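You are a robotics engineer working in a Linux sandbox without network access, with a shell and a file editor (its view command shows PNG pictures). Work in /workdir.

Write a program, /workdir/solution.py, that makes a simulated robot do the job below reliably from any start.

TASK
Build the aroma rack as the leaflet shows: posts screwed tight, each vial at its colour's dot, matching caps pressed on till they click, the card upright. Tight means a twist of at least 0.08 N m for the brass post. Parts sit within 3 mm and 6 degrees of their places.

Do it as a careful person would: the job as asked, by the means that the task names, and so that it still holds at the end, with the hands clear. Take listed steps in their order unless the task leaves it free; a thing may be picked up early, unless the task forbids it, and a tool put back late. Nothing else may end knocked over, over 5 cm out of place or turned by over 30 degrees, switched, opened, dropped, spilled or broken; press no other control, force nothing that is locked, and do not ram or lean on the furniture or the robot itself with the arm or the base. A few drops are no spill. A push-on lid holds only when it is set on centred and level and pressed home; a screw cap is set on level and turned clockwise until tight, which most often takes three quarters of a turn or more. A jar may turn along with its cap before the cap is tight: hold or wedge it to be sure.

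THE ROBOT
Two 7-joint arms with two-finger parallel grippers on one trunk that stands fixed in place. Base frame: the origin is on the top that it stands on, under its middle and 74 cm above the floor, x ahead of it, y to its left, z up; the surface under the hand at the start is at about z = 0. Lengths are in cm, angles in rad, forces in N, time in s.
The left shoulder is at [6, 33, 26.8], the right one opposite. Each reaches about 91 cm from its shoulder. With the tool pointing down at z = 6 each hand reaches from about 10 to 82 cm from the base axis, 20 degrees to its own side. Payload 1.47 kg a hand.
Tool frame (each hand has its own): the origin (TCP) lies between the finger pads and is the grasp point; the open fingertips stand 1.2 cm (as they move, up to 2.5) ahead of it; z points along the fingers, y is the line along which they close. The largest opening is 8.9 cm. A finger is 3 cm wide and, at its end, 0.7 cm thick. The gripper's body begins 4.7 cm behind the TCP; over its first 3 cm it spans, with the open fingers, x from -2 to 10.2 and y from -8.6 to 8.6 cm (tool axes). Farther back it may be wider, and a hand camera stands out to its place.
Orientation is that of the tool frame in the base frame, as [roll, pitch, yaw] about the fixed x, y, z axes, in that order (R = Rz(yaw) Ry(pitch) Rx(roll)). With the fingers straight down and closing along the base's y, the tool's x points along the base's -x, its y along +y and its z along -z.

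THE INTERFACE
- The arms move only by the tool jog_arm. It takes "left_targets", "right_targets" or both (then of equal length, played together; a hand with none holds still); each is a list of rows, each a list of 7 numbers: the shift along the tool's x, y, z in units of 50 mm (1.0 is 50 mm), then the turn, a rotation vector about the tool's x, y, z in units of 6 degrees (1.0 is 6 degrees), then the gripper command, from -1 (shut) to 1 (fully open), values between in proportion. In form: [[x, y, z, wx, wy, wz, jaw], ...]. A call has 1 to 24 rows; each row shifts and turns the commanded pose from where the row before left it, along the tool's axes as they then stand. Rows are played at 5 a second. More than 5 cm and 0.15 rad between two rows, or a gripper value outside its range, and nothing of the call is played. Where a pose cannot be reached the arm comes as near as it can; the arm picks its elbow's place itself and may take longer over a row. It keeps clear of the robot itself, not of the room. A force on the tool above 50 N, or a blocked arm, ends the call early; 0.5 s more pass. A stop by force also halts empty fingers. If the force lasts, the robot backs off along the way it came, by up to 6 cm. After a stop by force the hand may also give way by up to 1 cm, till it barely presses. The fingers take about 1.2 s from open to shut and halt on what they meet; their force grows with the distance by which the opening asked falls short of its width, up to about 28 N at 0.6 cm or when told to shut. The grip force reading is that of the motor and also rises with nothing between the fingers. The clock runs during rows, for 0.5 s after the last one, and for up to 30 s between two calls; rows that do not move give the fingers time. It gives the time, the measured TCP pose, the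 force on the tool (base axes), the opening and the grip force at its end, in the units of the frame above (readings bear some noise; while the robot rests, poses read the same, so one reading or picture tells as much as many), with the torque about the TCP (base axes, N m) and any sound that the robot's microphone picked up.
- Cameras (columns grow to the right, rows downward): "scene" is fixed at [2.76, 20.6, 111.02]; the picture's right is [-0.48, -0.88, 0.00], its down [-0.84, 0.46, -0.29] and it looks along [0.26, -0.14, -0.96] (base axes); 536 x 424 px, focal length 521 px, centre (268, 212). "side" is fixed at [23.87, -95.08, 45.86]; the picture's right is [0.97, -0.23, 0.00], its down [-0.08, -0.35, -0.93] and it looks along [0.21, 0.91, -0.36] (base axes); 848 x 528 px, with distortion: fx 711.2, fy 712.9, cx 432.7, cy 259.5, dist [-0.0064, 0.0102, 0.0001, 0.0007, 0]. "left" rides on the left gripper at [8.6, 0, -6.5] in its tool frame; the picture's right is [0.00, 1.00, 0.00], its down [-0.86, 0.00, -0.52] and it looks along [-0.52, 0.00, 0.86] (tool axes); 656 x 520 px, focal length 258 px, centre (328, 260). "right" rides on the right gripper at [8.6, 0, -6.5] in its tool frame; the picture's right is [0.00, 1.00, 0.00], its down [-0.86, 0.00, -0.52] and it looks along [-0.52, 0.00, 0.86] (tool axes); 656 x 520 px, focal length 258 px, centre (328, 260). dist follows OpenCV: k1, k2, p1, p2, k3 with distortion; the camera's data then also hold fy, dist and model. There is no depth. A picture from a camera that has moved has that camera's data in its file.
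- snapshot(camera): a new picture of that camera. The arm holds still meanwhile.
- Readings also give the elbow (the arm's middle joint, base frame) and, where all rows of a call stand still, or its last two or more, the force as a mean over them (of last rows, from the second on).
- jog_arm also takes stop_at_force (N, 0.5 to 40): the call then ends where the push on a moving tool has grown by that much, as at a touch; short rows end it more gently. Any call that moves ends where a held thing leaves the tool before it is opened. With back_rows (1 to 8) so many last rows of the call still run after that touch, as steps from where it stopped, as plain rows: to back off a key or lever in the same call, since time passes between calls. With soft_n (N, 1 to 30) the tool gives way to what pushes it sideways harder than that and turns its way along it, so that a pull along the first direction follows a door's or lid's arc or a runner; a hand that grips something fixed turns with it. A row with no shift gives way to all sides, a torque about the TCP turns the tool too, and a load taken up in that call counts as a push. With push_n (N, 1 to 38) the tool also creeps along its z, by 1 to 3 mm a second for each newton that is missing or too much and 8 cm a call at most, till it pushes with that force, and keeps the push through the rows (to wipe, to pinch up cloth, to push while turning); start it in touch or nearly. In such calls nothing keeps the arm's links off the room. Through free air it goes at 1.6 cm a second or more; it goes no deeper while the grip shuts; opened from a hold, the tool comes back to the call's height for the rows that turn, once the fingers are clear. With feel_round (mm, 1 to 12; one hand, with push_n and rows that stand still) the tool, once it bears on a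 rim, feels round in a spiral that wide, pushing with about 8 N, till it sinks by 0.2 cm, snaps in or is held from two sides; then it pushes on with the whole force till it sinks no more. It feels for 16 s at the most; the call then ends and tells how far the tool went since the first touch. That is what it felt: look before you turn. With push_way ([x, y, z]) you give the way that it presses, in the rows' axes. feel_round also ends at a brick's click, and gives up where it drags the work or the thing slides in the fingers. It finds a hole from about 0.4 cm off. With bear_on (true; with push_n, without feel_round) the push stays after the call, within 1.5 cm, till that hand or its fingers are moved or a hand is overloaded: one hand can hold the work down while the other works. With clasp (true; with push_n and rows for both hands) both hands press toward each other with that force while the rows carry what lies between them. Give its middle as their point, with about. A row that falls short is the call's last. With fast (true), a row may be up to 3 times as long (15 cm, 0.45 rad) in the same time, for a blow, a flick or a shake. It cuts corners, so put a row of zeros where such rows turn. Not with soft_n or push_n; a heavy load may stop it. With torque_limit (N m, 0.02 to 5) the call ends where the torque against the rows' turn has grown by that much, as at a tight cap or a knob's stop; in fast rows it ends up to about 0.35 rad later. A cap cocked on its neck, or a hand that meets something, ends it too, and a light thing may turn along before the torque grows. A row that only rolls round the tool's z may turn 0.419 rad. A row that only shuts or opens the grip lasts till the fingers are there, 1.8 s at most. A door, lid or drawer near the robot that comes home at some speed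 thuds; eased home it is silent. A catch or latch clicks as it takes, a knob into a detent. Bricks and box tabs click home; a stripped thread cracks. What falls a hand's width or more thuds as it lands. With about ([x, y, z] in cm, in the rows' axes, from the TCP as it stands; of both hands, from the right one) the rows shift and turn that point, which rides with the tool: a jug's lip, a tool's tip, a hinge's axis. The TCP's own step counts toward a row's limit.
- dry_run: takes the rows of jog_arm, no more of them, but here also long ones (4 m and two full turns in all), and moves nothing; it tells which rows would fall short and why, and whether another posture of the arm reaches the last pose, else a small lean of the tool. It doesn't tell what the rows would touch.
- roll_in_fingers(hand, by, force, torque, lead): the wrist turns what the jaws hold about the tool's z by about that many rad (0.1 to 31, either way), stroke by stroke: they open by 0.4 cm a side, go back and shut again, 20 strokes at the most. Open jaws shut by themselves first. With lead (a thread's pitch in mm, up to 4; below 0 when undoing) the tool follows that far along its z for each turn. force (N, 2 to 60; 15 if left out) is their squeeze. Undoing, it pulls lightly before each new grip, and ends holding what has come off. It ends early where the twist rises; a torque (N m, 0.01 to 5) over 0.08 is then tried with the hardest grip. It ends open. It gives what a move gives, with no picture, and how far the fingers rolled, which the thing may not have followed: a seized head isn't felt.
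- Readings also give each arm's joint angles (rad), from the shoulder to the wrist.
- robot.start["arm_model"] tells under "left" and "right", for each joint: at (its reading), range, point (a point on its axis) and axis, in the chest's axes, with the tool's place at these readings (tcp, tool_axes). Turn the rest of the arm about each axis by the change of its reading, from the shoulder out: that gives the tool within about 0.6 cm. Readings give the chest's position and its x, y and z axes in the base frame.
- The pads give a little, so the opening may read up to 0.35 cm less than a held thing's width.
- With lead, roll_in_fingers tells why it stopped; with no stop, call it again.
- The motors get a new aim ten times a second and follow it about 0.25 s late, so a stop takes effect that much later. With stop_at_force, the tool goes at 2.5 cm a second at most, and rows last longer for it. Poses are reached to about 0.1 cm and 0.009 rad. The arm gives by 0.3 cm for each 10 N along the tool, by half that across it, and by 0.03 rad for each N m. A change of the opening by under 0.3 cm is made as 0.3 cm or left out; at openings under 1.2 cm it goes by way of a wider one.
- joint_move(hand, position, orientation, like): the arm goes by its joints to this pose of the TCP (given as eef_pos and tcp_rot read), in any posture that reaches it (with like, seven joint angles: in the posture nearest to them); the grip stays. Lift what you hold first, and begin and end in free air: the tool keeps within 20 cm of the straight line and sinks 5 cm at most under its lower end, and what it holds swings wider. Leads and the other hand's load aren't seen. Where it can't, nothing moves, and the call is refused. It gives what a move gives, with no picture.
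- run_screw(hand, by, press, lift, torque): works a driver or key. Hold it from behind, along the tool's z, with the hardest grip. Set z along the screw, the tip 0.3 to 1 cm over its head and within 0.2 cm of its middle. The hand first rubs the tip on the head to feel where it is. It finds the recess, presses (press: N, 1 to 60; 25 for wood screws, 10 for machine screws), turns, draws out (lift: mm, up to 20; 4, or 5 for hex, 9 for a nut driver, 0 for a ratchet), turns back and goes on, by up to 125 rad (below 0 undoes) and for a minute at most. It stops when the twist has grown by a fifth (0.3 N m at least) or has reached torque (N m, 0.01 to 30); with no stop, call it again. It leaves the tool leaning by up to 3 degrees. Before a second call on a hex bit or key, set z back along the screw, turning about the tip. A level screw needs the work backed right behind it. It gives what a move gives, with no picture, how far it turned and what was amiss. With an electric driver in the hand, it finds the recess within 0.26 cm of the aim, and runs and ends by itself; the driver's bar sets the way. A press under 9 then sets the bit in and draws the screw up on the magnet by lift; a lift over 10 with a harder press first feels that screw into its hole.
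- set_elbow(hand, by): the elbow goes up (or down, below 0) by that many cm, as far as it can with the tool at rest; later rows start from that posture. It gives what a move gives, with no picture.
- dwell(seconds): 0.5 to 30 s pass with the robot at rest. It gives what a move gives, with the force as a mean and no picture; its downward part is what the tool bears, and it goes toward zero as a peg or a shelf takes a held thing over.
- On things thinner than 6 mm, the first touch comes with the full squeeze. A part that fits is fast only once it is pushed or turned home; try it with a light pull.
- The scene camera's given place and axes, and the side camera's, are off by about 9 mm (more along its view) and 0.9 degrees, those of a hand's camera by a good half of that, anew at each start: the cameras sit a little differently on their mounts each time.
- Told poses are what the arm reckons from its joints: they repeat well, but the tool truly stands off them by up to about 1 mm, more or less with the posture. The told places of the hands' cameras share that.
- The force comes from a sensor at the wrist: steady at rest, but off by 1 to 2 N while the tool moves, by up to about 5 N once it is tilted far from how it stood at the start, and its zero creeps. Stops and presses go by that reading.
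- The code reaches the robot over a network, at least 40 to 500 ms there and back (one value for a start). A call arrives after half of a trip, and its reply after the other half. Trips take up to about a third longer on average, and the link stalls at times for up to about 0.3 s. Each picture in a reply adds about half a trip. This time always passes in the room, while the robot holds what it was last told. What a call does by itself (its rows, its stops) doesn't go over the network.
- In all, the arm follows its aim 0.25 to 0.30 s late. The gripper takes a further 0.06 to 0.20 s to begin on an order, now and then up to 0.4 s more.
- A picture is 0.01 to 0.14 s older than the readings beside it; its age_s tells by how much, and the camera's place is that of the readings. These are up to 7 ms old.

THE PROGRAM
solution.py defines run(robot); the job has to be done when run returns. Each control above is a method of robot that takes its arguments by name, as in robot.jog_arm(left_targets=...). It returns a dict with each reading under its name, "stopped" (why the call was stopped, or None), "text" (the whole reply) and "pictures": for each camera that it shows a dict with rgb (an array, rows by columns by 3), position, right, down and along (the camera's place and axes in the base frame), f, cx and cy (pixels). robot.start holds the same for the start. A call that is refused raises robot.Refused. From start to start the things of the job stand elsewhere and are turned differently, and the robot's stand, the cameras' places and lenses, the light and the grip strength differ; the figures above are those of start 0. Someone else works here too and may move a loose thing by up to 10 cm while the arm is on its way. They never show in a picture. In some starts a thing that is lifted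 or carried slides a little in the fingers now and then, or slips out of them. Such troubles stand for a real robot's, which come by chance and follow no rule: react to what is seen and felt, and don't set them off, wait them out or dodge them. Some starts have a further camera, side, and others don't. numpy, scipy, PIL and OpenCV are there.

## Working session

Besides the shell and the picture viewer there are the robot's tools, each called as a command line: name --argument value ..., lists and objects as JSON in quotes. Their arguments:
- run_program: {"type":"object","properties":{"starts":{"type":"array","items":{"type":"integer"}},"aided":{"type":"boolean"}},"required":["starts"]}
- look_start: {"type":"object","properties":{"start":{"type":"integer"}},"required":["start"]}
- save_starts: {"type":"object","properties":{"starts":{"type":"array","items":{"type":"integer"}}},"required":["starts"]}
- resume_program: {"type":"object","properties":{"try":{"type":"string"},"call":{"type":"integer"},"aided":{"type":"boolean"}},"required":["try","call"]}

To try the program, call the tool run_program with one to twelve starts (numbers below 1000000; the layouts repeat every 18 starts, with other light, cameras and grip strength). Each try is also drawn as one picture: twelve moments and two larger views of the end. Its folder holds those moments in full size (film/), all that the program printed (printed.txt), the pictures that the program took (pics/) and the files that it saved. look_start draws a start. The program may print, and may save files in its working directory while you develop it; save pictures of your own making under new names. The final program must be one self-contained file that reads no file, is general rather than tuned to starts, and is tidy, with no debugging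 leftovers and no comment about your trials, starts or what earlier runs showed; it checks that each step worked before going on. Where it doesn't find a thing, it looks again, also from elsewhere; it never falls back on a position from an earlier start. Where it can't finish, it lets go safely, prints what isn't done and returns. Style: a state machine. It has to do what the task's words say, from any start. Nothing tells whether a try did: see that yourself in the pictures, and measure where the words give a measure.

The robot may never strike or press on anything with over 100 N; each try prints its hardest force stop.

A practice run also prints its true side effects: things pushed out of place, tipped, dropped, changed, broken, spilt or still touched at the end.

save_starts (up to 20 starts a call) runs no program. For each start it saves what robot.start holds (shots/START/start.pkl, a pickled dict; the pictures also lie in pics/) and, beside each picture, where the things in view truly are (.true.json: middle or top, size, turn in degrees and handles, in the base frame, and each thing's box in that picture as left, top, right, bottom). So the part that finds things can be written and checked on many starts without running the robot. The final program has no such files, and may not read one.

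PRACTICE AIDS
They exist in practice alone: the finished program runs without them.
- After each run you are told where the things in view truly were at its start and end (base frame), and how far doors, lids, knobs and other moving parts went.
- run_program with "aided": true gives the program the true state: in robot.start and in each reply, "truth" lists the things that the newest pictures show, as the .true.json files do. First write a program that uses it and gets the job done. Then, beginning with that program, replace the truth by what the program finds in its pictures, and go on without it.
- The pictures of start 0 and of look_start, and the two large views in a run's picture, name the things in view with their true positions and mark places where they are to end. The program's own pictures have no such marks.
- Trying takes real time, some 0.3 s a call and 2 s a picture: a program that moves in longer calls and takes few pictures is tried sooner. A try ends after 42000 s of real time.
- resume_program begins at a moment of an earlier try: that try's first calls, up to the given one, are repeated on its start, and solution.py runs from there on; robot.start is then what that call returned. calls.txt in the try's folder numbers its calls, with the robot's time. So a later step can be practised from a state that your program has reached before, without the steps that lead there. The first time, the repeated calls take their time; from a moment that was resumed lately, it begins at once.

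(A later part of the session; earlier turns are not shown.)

View /workdir/v/a.png

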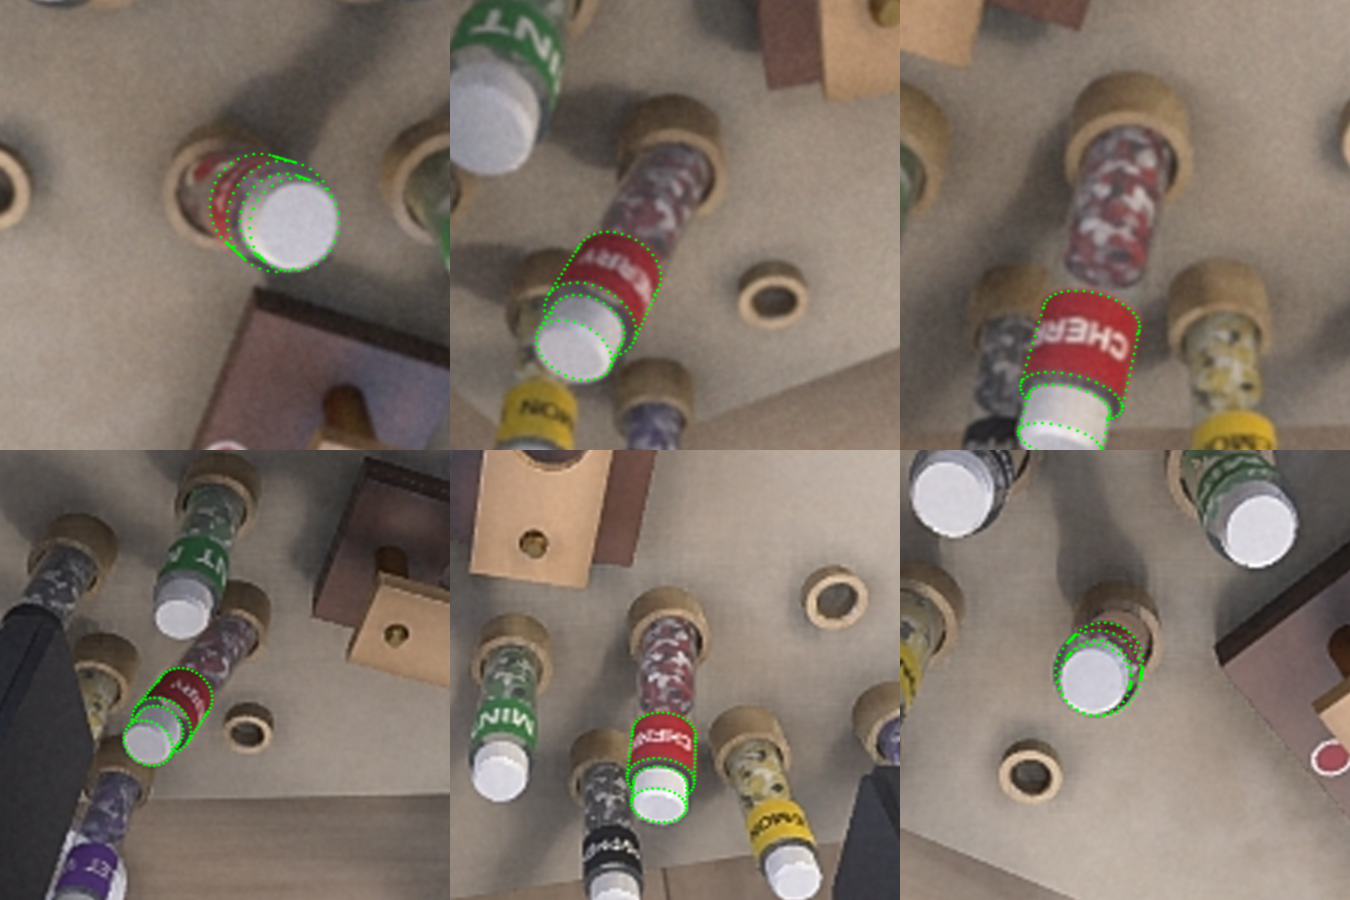

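```bash
cd /workdir && cat src/i_grip.py
```

```text
# ---------------------------------------------------------------------------------------------
# Choosing grips
# ---------------------------------------------------------------------------------------------

WIDTHS = {"base": BASE[1], "rail": RAIL[1], "card": CARD[1], "post": 2 * POST_RADIUS, "vial": 2 * VIAL_RADIUS,
          "cap": 2 * CAP_RADIUS}
PAD_HALF, PAD_LENGTH = 1.5, 3.0

Grip = namedtuple("Grip", "cost tool width opening")
Way = namedtuple("Way", "cost frame tool rise posture")
Carry = namedtuple("Carry", "cost hand grip pick place")


def with_plays(cost, tips, rotation, width):
    """A grip with the fingertips' middle at tips: approached wide open, and barely open for tight places."""
    tool = pose(tips - rotation[:, 2] * reach_of_tips(width), rotation)
    return [Grip(cost + extra, tool, width, min(OPEN, width + 2 * play)) for play, extra in ((0.8, 0.0), (0.3, 0.9))]


def end_grips(kind, lowest, pitches, short=0.0):
    """Grips from above the upper end of a round part, down to that height and so far short of its axis."""
    grips = []
    for pitch in pitches:
        rotation, lean = tool_down(0, pitch * DEG), abs(math.sin(pitch * DEG))
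        tips = EZ * (lowest + PAD_HALF * lean) + EX * np.sign(rotation[0, 2]) * (1.3 * lean - short)
        grips += with_plays(abs(pitch) / 20 + 2 * short, tips, rotation, WIDTHS[kind])
    return grips


def side_grips(kind, heights, pitches, best_pitch):
    """Grips across a round part, centred at the heights, no deeper than they can be while it lies."""
    grips, axis = [], np.outer(np.arange(-4, 4, 0.05), EZ)
    for (rank, height), pitch, less in itertools.product(enumerate(heights), pitches, (0.0, 0.22)):
        for rotation in (tool_down(0, pitch * DEG), tool_down(0, -pitch * DEG)):
            depth = min(1.0, WIDTHS[kind] / 2 - 0.16) - less - PAD_HALF * abs(math.cos(pitch * DEG))
            tips = EX * np.sign(rotation[0, 2]) * depth
            local = (axis - tips) @ rotation
            held = axis[(np.abs(local[:, 0]) < PAD_HALF) & (local[:, 2] < 0) & (local[:, 2] > -PAD_LENGTH)]
            cost = 0.3 * rank + abs(pitch - best_pitch) / 25 + 5 * less
            grips += with_plays(cost, tips + height * EZ - held.mean(0), rotation, WIDTHS[kind])
    return grips


def tipping_grips(frame):
    """Grips on a cap, upright in the frame, whose fingertips clear the ground both as it stands and as it lies."""
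    grips = []
    for rank, pitch in enumerate(symmetric(60, 66, 53, 46)):
        rotation, angle = tool_down(0, pitch * DEG), abs(pitch * DEG)
        beyond = np.sign(rotation[0, 2]) * (CAP_RADIUS - 0.22 - PAD_HALF * math.cos(angle))
        tips = beyond, 0, 0.22 + PAD_HALF * math.sin(angle)
        grips += with_plays(0.5 + 0.15 * rank, apply(frame, tips), frame[:3, :3] @ rotation, WIDTHS["cap"])
    return grips


def lengthwise_grips(kind):
    """Grips on both ends of a round part that lies; they serve where its sides cannot be reached."""
    grips = []
    for (shift, depth, cost), sense in itertools.product(((0, 0.6, 1.5), (1.0, 0.45, 2), (-1.0, 0.45, 2)), (1, -1)):
        rotation = np.column_stack([sense * EY, sense * EZ, EX])
        grips += with_plays(cost, np.array([depth, shift, HEIGHTS[kind] / 2]), rotation, HEIGHTS[kind])
    return grips if HEIGHTS[kind] < OPEN - 1 else []


def flat_grips(kind, lowest, offsets, pitches, extra=0.0):
    """Grips from above across the width of the base, the rail or the card."""
    grips = []
    for (rank, x), pitch, yaw in itertools.product(enumerate(offsets), pitches, (0, math.pi)):
        tips = np.array([x, 0, lowest + PAD_HALF * abs(math.sin(pitch * DEG))])
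        grips += with_plays(extra + abs(pitch) / 20 + 0.3 * rank, tips, tool_down(yaw, pitch * DEG), WIDTHS[kind])
    return grips


def edge_grips(heights, pitches):
    """Grips on the side edges of a card that lies with its y up; those with pitch > 0 serve once it is upright too."""
    grips = []
    for (rank, pitch), (order, height), sense in itertools.product(enumerate(pitches), enumerate(heights), (1, -1)):
        forward = -EY * math.cos(pitch * DEG) - EZ * math.sin(pitch * DEG)
        tips = height * EZ + (PAD_HALF * abs(math.sin(pitch * DEG)) - 0.04) * EY
        rotation = np.column_stack([np.cross(sense * EX, forward), sense * EX, forward])
        grips += with_plays(0.4 * rank + 0.2 * order, tips, rotation, CARD[0])
    return grips


def symmetries(kind, angles=range(0, 360, 15)):
    angles = angles if kind in PAINTED else (0,) if kind == "base" else (0, 180)
    return np.array([flat_pose(0, 0, 0, angle * DEG) for angle in angles])


def hooks(part):
    """The points in the holes of a rail that lies about flat, middle first, for a fingertip's corner to hook in."""
    if part.kind != "rail" or abs(part.pose[2, 2]) < 0.88:
        return []
    return [apply(part.pose, (x, 0, RAIL[2] / 2)) for x in sorted(HOLES, key=abs)]


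def spun_level(frame):
    """The pose of a round part that lies, turned about its axis so that its y is level."""
    across = unit(np.cross(EZ, frame[:3, 2]))
    return pose(frame[:3, 3], np.column_stack([np.cross(across, frame[:3, 2]), across, frame[:3, 2]]))


BASE_OFFSETS = (1, 3, -1, 5, -3, 7, -5)
# Grips with which a part goes into its seat, and for round parts those to stand it up or lay it down.
SEAT_GRIPS = {
    "base": flat_grips("base", 0.4, BASE_OFFSETS, symmetric(0, 15, 30))
    + flat_grips("base", 1.12, BASE_OFFSETS, symmetric(0, 15), 1.5),
    "rail": flat_grips("rail", 0.16, symmetric(0, 2.2, 4.4, 6.6), (0,)),
    "card": flat_grips("card", 5.5, (0,), symmetric(0, 15, 30)),
    "post": end_grips("post", 1.7, (0,)),
    "vial": end_grips("vial", 7.0, symmetric(0, 15, 30)),
    "cap": end_grips("cap", 0.25, (0,))}
STAND_GRIPS = {
    "post": end_grips("post", 1.7, symmetric(0, 15, 30, 45)) + side_grips("post", (3.2, 2.4), (65, 50, 78), 65),
    "vial": end_grips("vial", 6.0, symmetric(0, 15, 30, 45))
    + side_grips("vial", (6.0, 7.0, 5.0, 7.8), (65, 50, 78), 65),
    "cap": end_grips("cap", 0.25, symmetric(0, 15, 30, 45, 60)) + tipping_grips(np.eye(4))
    + end_grips("cap", 0.2, symmetric(2, 12, 22, 32), 0.9)}
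LAY_HEIGHTS = {"post": (2.2, 3.3, 1.0, 4.3, 0.0), "cap": (0.85,),
               "vial": (4.6, 3.6, 5.6, 2.6, 6.6, 1.6, 7.6, 0.8, 8.3, 0.0, 9.0)}
LAY_GRIPS = {kind: side_grips(kind, heights, (90, 75, 105, 60, 120, 45, 135), 90) + lengthwise_grips(kind)
             for kind, heights in LAY_HEIGHTS.items()}
LAY_GRIPS["cap"] += tipping_grips(pose(CAP_HEIGHT * EZ, turn(EY * math.pi)))
LAY_GRIPS["card"] = edge_grips((4.5, 2.5, 6.5, 1.0, 8.0), symmetric(0, 20, 40))
EDGE_GRIPS = edge_grips((6.5, 4.5), (30, 18, 45))
SHUT = Grip(0.0, None, 0.0, 0.0)
DETOUR, STEP_BACK, ROLL_RISE = 2.5, 3.0, 6.0
# The angles to its axis at which a round part may be pushed as it lies, with their costs: pushed across, it rolls.
SKEWS = ((0, 0), (20, 0.8), (-20, 0.8), (55, 8), (-55, 8), (90, 10))


class GripPlanner:
    """Finds a hand and a grip with which a part can be both taken and set where it has to go."""

    def __init__(self, planner):
        self.planner, self.world = planner, planner.world
        self.avoid, self.failures, self.moved_from = [], Counter(), defaultdict(list)

    def shun(self, part, carry, way):
        """Makes a way that has failed, and the hand that tried it, dearer for later plans."""
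        self.avoid.append(way.tool)
        self.failures[part, carry.hand] += 1

    def rise(self, part, frame):
        """How far over this pose the hand, with the part or without, is clear of the things around."""
        middle = middle_of(part, frame)
        around = {"base": 22, "rail": 17}.get(part.kind, 9)
        tops = [solid.frame[2, 3] + solid.extent[2] for solid in self.world.things([part])
                if solid.distance(np.array([*middle[:2], solid.frame[2, 3]])) < around]
        return max([6.0] + [top + 2.8 - min(frame[2, 3], middle[2]) for top in tops])

    def squeeze(self, part, tools, grip, least=0.14):
        """What it costs that the hand comes near things on its way down to the tools; inf if too near."""
        costs = 5 * np.abs(tools[:, 2, 1])
        costs[(np.abs(tools[:, 2, 1]) > 0.4) | (tools[:, 2, 2] > -0.15)] = np.inf
        for failed in self.avoid:
            costs += 1.5 * (np.abs(tools - failed)[:, :3].max(1) < (0.3, 0.3, 0.3, 0.6)).all(1)
        for width, heights in ((grip.width, (0,)), (grip.opening, (0,)), (grip.opening, (0, 1, 2.2, 3.5, 5, 7))):
            todo = np.flatnonzero(costs < np.inf)
            if len(todo):
                line = np.stack([shifted(tools[todo], height * EZ) for height in heights], 1)
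                ground, others = (gaps.min(1) for gaps in self.planner.hand_gaps(line, width, [part]))
                fits = (ground > least - 0.06) & (others > least)
                costs[todo] += np.where(fits, 2 * np.maximum(0, 0.7 - others) ** 2, np.inf)
        return costs

    def open_ways(self, part, places, grip, facing=None):
        """The ways down to the places, given as (cost, pose), on which the hand has room.

        The card's faces look alike, but it is turned round only where it has to be taken by its edges.
        """
        ways = []
        for cost, frame in places:
            if part.kind in PAINTED and is_lying(frame):
                frames = spun_level(frame) @ symmetries(part.kind, np.add.outer((0, 180), (0, 7, -7, 15, -15)).ravel())
            else:
                frames = frame @ symmetries(part.kind)[:1 if grip.width == CARD[1] else None]
            tools, rise = frames @ grip.tool, self.rise(part, frame)
            costs = cost + self.squeeze(part, tools, grip)
            if facing is not None:
                costs += 0.1 * np.clip(((tools[:, :3, 3] - facing) * tools[:, :3, 0])[:, :2].sum(1), 0, 12)
            ways += [Way(*way, rise, None) for way in zip(costs, frames, tools) if way[0] < np.inf]
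        return sorted(ways, key=lambda way: way.cost)[:60]

    def best_way(self, hand, ways, opening):
        lines = np.array([[shifted(way.tool, share * way.rise * EZ) for share in (1, 0.5, 0)] for way in ways])
        postures, costs = self.planner.postures(hand, lines, opening)
        costs += [way.cost for way in ways]
        best = int(np.argmin(costs))
        return ways[best]._replace(cost=costs[best], posture=postures[best])

    def carry(self, part, goals, grips, facing=None):
        """The cheapest carry of the part to one of the goals, given as (cost, pose); None if there is none."""
        best = None
        for grip in sorted(grips, key=lambda grip: grip.cost):
            if best is not None and best.cost < grip.cost + 0.6:
                break
            picks = self.open_ways(part, [(0.0, part.pose)], grip)
            places = self.open_ways(part, goals, grip, facing) if picks else []
            for hand in HANDS if places else ():
                pick = self.best_way(hand, picks, grip.opening)
                if pick.cost < np.inf:
                    place = self.best_way(hand, places, grip.opening)
                    cost = grip.cost + pick.cost + place.cost + 0.5 * self.failures[part, hand]
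                    if cost < (np.inf if best is None else best.cost):
                        best = Carry(cost, hand, grip, pick, place)
        return best

    def room_for(self, part, frames, margin):
        """The gap, up to the margin, that the part would have to other things at each of the poses."""
        return clearance(self.world.things([part]) + self.world.frame + self.world.room(),
                         place_spheres(frames, COVERS[part.kind]), margin)

    def stands(self, part, near, count=3):
        """Free places on the board, as (cost, pose), to stand a round part on; close to the point is cheap."""
        world = self.world
        frames = world.board @ np.array([flat_pose(x, y, BOARD_TOP)
                                         for x in range(-12, 13, 2) for y in range(-34, 35, 2)])
        points = frames[:, :3, 3]
        costs = 0.01 * np.linalg.norm(points - near, axis=1) + 0.4 * (6 - self.room_for(part, frames, 6.0))
        costs += 0.03 * np.abs(points[:, 0] - 35) + 0.02 * np.maximum(0, np.abs(points[:, 1]) - 20)
        chosen = []
        for index in np.argsort(costs):
            if len(chosen) < count and all(length(points[index] - points[other]) > 7 for other in chosen):
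                chosen.append(index)
        return [(costs[index] - costs.min(), frames[index]) for index in chosen]

    def couches(self, part, near):
        """Free places, as (cost, pose), to lay a round part or the card down on; none is like one that it has had.

        A round part is best laid across the board, so that it cannot roll off one of the long edges.
        """
        middle, earlier = pose(-HEIGHTS[part.kind] / 2 * EZ), self.moved_from[part]

        def is_new(frame):
            return all(length(middle_of(part, frame) - middle_of(part, old)) > 5 or frame[:3, 2] @ old[:3, 2] < 0.6
                       for old in earlier + [part.pose])

        places = [(cost + len(earlier) + 0.8 * abs(math.sin(yaw)) * (part.kind in PAINTED),
                   lying_pose(frame[:3, 3] + WIDTHS[part.kind] / 2 * EZ, yaw) @ middle)
                  for cost, frame in self.stands(part, near, 2 + len(earlier)) for yaw in np.arange(0, 360, 45) * DEG]
        return [(cost, frame) for cost, frame in places
                if is_new(frame) and self.room_for(part, frame[None], 1.0)[0] > 0.3]

    def bed_costs(self, frames):
        """How ill each pose suits the base: it has to lie wholly on the board, clear of things and in easy reach."""
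        corners = place_spheres(frames, sphere_grid((-19, 19), (-3.9, 3.9), (0,), 0))[..., :3]
        gaps, rows = self.room_for(self.world.base, frames, 4.0), frames @ (ROW_X, 0, 0, 1)
        swept = place_spheres(frames, sphere_grid((ROW_X - PIN_HOLE_X, ROW_X + PIN_HOLE_X), (ROW_Y,), (9.5,), 5.5))
        gaps = np.minimum(gaps, 4 * clearance(self.world.things([self.world.base]) + self.world.frame, swept, 1.0))
        costs = 0.5 * (4 - gaps) + 0.12 * np.abs(rows[:, 0] - 30) + 0.03 * np.abs(rows[:, 1]) + np.abs(frames[:, 0, 0])
        return np.where(self.world.on_board(corners, 0.3).all(1) & (gaps > 0.8), costs, np.inf)

    def beds(self, count=6):
        """The best places for the base, as (cost, pose)."""
        world = self.world
        yaw = math.copysign(math.pi / 2, heading((inverse(world.board) @ world.base.pose)[:3, 0]))
        frames = world.board @ np.array([flat_pose(x, y, BOARD_TOP, yaw + skew * DEG) for x in range(-11, 11)
                                         for y in range(-12, 13, 2) for skew in symmetric(0, 10, 20)])
        costs = self.bed_costs(frames)
        return [(costs[index], frames[index]) for index in np.argsort(costs)[:count] if costs[index] < np.inf]

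    def base_carry(self):
        """A carry that puts the base flat on the board in easy reach; None if it lies well enough."""
        base, beds = self.world.base, self.beds()
        here = self.bed_costs(base.pose[None])[0] if tilt(base.pose) < 0.7 * DEG else np.inf
        if not beds or here < beds[0][0] + 1.0:
            return None
        carry = self.carry(base, beds, SEAT_GRIPS["base"])
        if carry is None and here == np.inf:
            raise Hopeless("the base cannot be gripped")
        return carry

    def next_carry(self, part, seats):
        """The next carry on the part's way to a seat: that seat, or None for a place in between, and the carry."""
        base, kind, options = self.world.base.pose, part.kind, []
        grips = SEAT_GRIPS[kind] if part.pose[2, 2] > 0.7 else []
        stopovers = [(self.stands, STAND_GRIPS), (self.couches, LAY_GRIPS)] if kind in PAINTED else []
        if kind == "card" and tilt(part.pose) > 10 * DEG:
            grips, stopovers = grips + EDGE_GRIPS, [(self.couches, LAY_GRIPS)]
        for seat in seats:
            carry = self.carry(part, [(0.0, base @ seat)], grips, apply(base, (ROW_X, 0, 0)))
            options += [(carry.cost, seat, carry)] if carry else []
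        detour, near = DETOUR if options else 0.0, (part.pose[:3, 3] + apply(base, seats[0][:3, 3])) / 2
        for goals, grips in stopovers:
            if all(option[0] > detour + 0.5 for option in options):
                carry = self.carry(part, goals(part, near), grips[kind])
                options += [(carry.cost + detour, None, carry)] if carry else []
            detour += DETOUR
        return min(options, key=lambda option: option[0], default=(0, None, None))[1:]

    def shifts(self, part):
        """Level shifts, as (cost, shift), that would slide a hemmed-in part into the open; the best come first."""
        world, frame = self.world, part.pose
        along = frame[:3, 2] if is_lying(frame) else frame[:3, 0]
        if part.kind not in PAINTED or not is_lying(frame):
            ways = [(0.4 * (angle % 90 > 0), level(heading(along) + angle * DEG)) for angle in range(0, 360, 30)]
        else:
            ways = [(cost, level(heading(along) + (back + skew) * DEG)) for back in (0, 180) for skew, cost in SKEWS]
        options = []
        for (cost, way), far in itertools.product(ways, (4, 7, 11, 16)):
            path = np.array([shifted(frame, step * way) for step in range(far + 1)])
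            over_ground = clearance(world.ground(), place_spheres(path, COVERS[part.kind]))
            gaps = np.minimum(self.room_for(part, path, 5.0), 5 + 20 * over_ground)
            end = middle_of(part, path[-1])[:2]
            graze = max(0.0, min(gaps[0], 0) - gaps.min() - 0.25)
            if graze < 0.6 and ((TABLE_LOW + 10 < end) & (end < TABLE_HIGH - 10)).all():
                cost += 10 * graze + 0.12 * far + 3 * (part is world.rail and not self.frees_rail(path[-1]))
                options.append((cost - self.room_for(part, path[-1:], 4.0)[0], far * way))
        return sorted(options, key=lambda option: option[0])

    def frees_rail(self, frame):
        """Whether the fingers would get around the rail if it lay flat at this place."""
        flat = flat_pose(*frame[:2, 3], float(self.world.floor(frame[:3, 3])), heading(frame[:3, 0]))
        return any(self.open_ways(self.world.rail, [(0.0, flat)], grip) for grip in SEAT_GRIPS["rail"])

    def behind(self, part, way):
        """Where the fingertips start to push the part that way; None if they would pass over it."""
        body, middle = place_spheres(part.pose, COVERS[part.kind]), middle_of(part)
        ahead = body[:, :3] @ way - body[:, 3]
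        *rear, radius = body[ahead < ahead.min() + 0.2].mean(0)
        tips = rear - (radius + 2.3) * way
        if part.kind == "card":
            tips = middle + (tips - middle) @ way * way
        floor = self.world.floor(tips + np.outer((-1.5, 0, 1.5), way)).max()
        tips[2] = max(rear[2] - 0.35, floor + 0.28)
        return tips if floor < rear[2] + 0.2 else None

    def strokes(self, part):
        """The ways to slide the part into the open, best first, as (cost, hooked in, fingertips' start, shift)."""
        options = []
        for cost, shift in self.shifts(part):
            options += [(cost + 0.3 * rank, True, tips, shift) for rank, tips in enumerate(hooks(part))]
            tips = self.behind(part, unit(shift))
            options += [] if tips is None else [(cost + 1.5, False, tips, shift)]
        return sorted(options, key=lambda option: option[0])

    def slide(self, part):
        """A stroke of the shut fingertips that slides the part into the open, as a carry; None if there is none."""
        leans = [lean for lean in itertools.product(symmetric(0, 15, 30), repeat=2) if math.hypot(*lean) < 35]
        turns = np.array([pose(rotation=tool_down(yaw * DEG, pitch * DEG, roll * DEG))
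                          for yaw in range(0, 360, 30) for pitch, roll in leans])
        turns = turns @ pose(-reach_of_tips(0.0) * EZ)
        corners = np.array([tool @ pose(np.sign(tool[2, 0]) * PAD_HALF * EX)
                            for tool in turns if abs(tool[2, 0]) > 0.4])
        fingers = place_spheres(turns, hand_spheres(0.0))
        turns[:, 2, 3] -= (fingers[..., 2] - fingers[..., 3]).min(1)
        rise, best = self.rise(part, part.pose), None
        for cost, hooked, tips, shift in self.strokes(part):
            if best is not None and best.cost < cost + 1:
                break
            starts = flat_pose(*tips, heading(shift)) @ (corners if hooked else turns)
            stroke = shift + (0.5 if hooked else 1.5) * unit(shift)
            costs = cost + 4 * (1 + starts[:, 2, 2]) + (1 + 2 * hooked) * np.abs(starts[:, :3, 0] @ unit(shift))
            for failed in self.avoid:
                costs += 1.5 * (np.linalg.norm(starts[:, :3, 3] - failed[:3, 3], axis=1) < 1.5)
            steps = [(height * EZ, [part] if hooked else []) for height in (0, 1.5, 3, 5, 7)]
            steps += [(share * stroke + height * EZ, [part]) for share in np.linspace(1, 0.1, 10) for height in (0, 4)]
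            for step, without in steps:
                todo = np.flatnonzero(costs < np.inf)
                if len(todo):
                    gaps = np.min(self.planner.hand_gaps(shifted(starts[todo], step), 0.0, without), 0)
                    costs[todo[gaps < 0.15]] = np.inf
            todo = np.argsort(costs)[:min(60, np.isfinite(costs).sum())]
            lines = np.stack([shifted(starts[todo], step)
                              for step in (rise * EZ, 0, stroke / 2, stroke, stroke + rise * EZ)], 1)
            for hand in HANDS if len(todo) else ():
                postures, strain = self.planner.postures(hand, lines, 0.0)
                strain += costs[todo] + 0.5 * self.failures[part, hand]
                index = np.argmin(strain)
                if strain[index] < (np.inf if best is None else best.cost):
                    ways = [Way(0.0, shifted(part.pose, moved), lines[index, row], rise, postures[index])
                            for moved, row in ((0, 1), (shift, 3))]
                    best = Carry(strain[index], hand, SHUT, *ways)
        return best

    def roll(self, part):
        """A stroke of the shut fingertips over a round part by a wall that rolls it out; None if there is none.

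        The hand reaches no farther than is known to be free, so its margins are checked a step back from the wall.
        """
        if part.kind not in PAINTED or not is_lying(part.pose):
            return None
        radius, middle = WIDTHS[part.kind] / 2, apply(part.pose, SHAPES[part.kind][0].frame[:3, 3])
        across = unit(np.cross(EZ, part.pose[:3, 2]))
        gaps = clearance(self.world.walls(), np.array([[(*middle + step * across, 0)] for step in (-1, 1)]), 12)
        if abs(gaps[1] - gaps[0]) < 1.0:
            return None
        way, free, carries = across * np.sign(gaps[1] - gaps[0]), max(radius, gaps.mean() - 1.3), []
        for lean, swing, sense in itertools.product(np.radians((23, 27)), np.radians(symmetric(0, 11, 22)), (1, -1)):
            slope = way * math.cos(lean) - EZ * math.sin(lean)
            normal = np.cross(slope, np.cross(EZ, way))
            reach = min(2.7, (free + radius * math.sin(lean) - 0.2) / math.cos(lean))
            tips = middle + (radius + 0.6 * abs(swing)) * normal + (PAD_HALF - reach) * slope
            rotation = turn(swing * slope) @ np.column_stack([sense * slope, np.cross(sense * slope, normal), -normal])
            start = pose(tips - reach_of_tips(0.0) * rotation[:, 2], rotation)
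            end, spheres = shifted(start, 0.85 * reach * (way + slope)), place_spheres(start, hand_spheres(0.0))
            line = shifted([shifted(start, ROLL_RISE * EZ), start, end], STEP_BACK * way)
            if (((middle - spheres[:, :3]) @ way + spheres[:, 3]).max() > free
                    or np.min(self.planner.hand_gaps(line, 0.0, [part])) < 0.05):
                continue
            for hand in HANDS:
                (posture,), (cost,) = self.planner.postures(hand, line[None], 0.0)
                ways = [Way(0.0, shifted(part.pose, moved * way), tool, ROLL_RISE, posture)
                        for moved, tool in ((0, start), (reach, end))]
                carries.append(Carry(cost + 2 * abs(swing) + 0.5 * self.failures[part, hand], hand, SHUT, *ways))
        return min((carry for carry in carries if carry.cost < np.inf), key=lambda carry: carry.cost, default=None)
```

```bash
cd /workdir && diff -r src data/src_079 && cat dev/ed.py dev/tail.py dev/note.py; ls dev; sed -n 1,40p src/d_plan.py
```

```text
def sub(p,a,b,n=1):
    p='/workdir/src/'+p+'.py'; s=open(p).read(); assert a in s,(p,a); open(p,'w').write(s.replace(a,b,n))
def cut(p,a,z,b):
    """replace from a up to (not including) z"""
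    p='/workdir/src/'+p+'.py'; s=open(p).read(); i=s.index(a); j=s.index(z,i+1) if z else len(s); open(p,'w').write(s[:i]+b+s[j:])

def run(robot):
    job = Job(Spy(robot)); TRUTH['eyes'] = job.eyes
    job.run(); note('END')

import pickle, os, sys
np.set_printoptions(precision=2, suppress=True, linewidth=200)
TRUTH = {}
NAMES = dict(zip(COLOURS, ('cherry', 'lemon', 'mint', 'violet', 'pepper')))
class Spy:
    def __init__(self, robot):
        self._r = robot; self.start = robot.start; self.Refused = robot.Refused; self.n = 0; self.t = 0; self.pics = 0
        TRUTH['spy'] = self
    def __getattr__(self, name):
        f = getattr(self._r, name)
        def g(**k):
            self.n += 1; self.pics += name == 'snapshot'
            try: r = f(**k)
            except self.Refused as e:
                if name == 'joint_move':
                    b = TRUTH['eyes'].body
                    note('REFUSED', k['hand'], 'from', b.posture(k['hand']), 'like', np.array(k['like']), 'at', np.array(k['position']), 'other', b.posture(OTHER[k['hand']]), b.opening(k['hand']))
                raise
            self.t = r.get('t', self.t)
            if r.get('truth'): TRUTH['now'] = r['truth']
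            if name == 'snapshot' and 'eyes' in TRUTH:
                e = TRUTH['eyes']; h = k['camera']; p = dict(r['pictures'][h]); p['rgb'] = cv2.imencode('.png', np.asarray(p['rgb']))[1]
                with open('state.pkl', 'ab') as f_:
                    pickle.dump(dict(n=self.pics, hand=h, pic=p, mounts=dict(e.mounts), tfc=e.tool_from_camera[h], opening=e.body.opening(h), board=e.world.board,
                        poses={q.name: q.pose for q in e.world.parts}, seats={q.name: q.seat for q in e.world.parts}, truth=r.get('truth'), load=e.body.load[h] and (e.body.load[h][0].name, e.body.load[h][1]),
                        q={x: e.body.posture(x) for x in HANDS}), f_)
            return r
        return g
def note(*a, part=None, frame=None):
    extra = ''
    if part is not None and 'now' in TRUTH:
        name = {'vial': NAMES.get(part.colour), 'cap': part.colour}.get(part.kind, part.kind)
        c = middle_of(part, frame)
        ts = [t for t in TRUTH['now'] if name in t['name']]
        if ts:
            t = min(ts, key=lambda t: length(c - t['centre'])); extra = f"| err {c - t['centre']} tilt {t['tilt']} est {tilt(frame)/DEG:.1f}"
            if a[0] == 'in hand':
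                b = TRUTH['eyes'].body; h = [h for h in HANDS if b.load[h]][0]; extra += f" true in hand {apply(inverse(b.tool(h)), t['centre'])}"
    s = TRUTH.get('spy')
    if s is None: return
    with open('log.txt', 'a') as f_:
        print(' '.join(str(y) for y in [f'[{s.n} {s.t:.0f}s p{s.pics}]', *[f'{x:.2f}' if isinstance(x, (float, np.floating)) else x for x in a], extra]).replace('\n', ''), file=f_)

def sound(body):
    known = ('left_', 'right_', 'chest', 't:')
    return ' | '.join(l for l in body.reading['text'].splitlines() if not l.startswith(known) and not l.startswith('stopped in row'))
__pycache__
_a.txt
_b.txt
_e.py
_p.py
_tail.py
a600.py
a600b.py
a600c.py
build.sh
bycall.py
bytime.py
crops.py
ds.py
ed.py
end.py
geo.py
grips.py
last.py
lib.py
log.sh
low.py
mk.py
mkres.py
mkres2.py
note.py
p10.py
p11.py
p12.py
p13.py
p14.py
p15.py
p16.py
p17.py
p18.py
p19.py
p2.py
p20.py
p21.py
p22.py
p23.py
p3.py
p4.py
p5.py
p6.py
p7.py
p8.py
p9.py
pics.py
probe.py
slides.py
sol_021.py
strip.py
t1.py
t10.py
t11.py
t12.py
t13.py
t14.py
t15.py
t16.py
t17.py
t18.py
t19.py
t2.py
t20.py
t21.py
t22.py
t23.py
t24.py
t25.py
t26.py
t27.py
t28.py
t29.py
t3.py
t30.py
t31.py
t32.py
t33.py
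t34.py
t35.py
t36.py
t37.py
t38.py
t39.py
t4.py
t40.py
t41.py
t42.py
t43.py
t44.py
t45.py
t46.py
t47.py
t48.py
t49.py
t5.py
t50.py
t51.py
t52.py
t527.py
t527b.py
t527c.py
t527d.py
t527e.py
t528.py
t53.py
t54.py
t55.py
t555.py
t556.py
t557.py
t558.py
t559.py
t56.py
t560.py
t561.py
t562.py
t563.py
t57.py
t58.py
t59.py
t6.py
t60.py
t61.py
t62.py
t63.py
t64.py
t65.py
t66.py
t67.py
t7.py
t70.py
t71.py
t72.py
t73.py
t74.py
t75.py
t76.py
t77.py
t78.py
t79.py
t8.py
t80.py
t81.py
t82.py
t83.py
t84.py
t85.py
t86.py
t87.py
t88.py
t89.py
t9.py
t90.py
t91.py
t92.py
t93.py
t94.py
t95.py
t96.py
t_q.py
t_rail.py
t_rail2.py
tail.py
tcard.py
tr.py
tro.sh
unused.py
viz.py

# ---------------------------------------------------------------------------------------------
# Planning
# ---------------------------------------------------------------------------------------------

PARKED = np.array([1.6, 0.2, -1.7, 0.7, 0.0, 1.7, 0.0])
SINGULAR, JOINT_WEIGHTS, MOST_LEGS = 0.15, (1, 1, 1, 1, 0.7, 0.7, 0.4), 1500
POSTURE_STYLES = ((0, 0, 0), (0.9, -0.8, 0), (-0.9, 0.8, 0), (0, 0, 1.3), (0, 0, -1.3))


class Trouble(Exception):
    """A step did not go as planned; the state machine decides what to do about it."""


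class NoWay(Trouble):
    """An arm cannot get where it should; it has not moved against anything."""


class Blocked(Trouble):
    """An arm has run into something that was not known to be there."""


class Lost(Trouble):
    """A part is not where it was thought to be."""

    def __init__(self, part, why):
        super().__init__(f"the {part.name} {why}")
        self.part = part


class Hopeless(Trouble):
    """Trying again would not help."""


class Planner:
    """Finds postures and ways that keep an arm, its hand and its load clear of everything."""

    def __init__(self, start, world):
        chest = np.array(start["chest position"], float)
        self.arms = {hand: Arm(start["arm_model"][hand], chest) for hand in HANDS}
```

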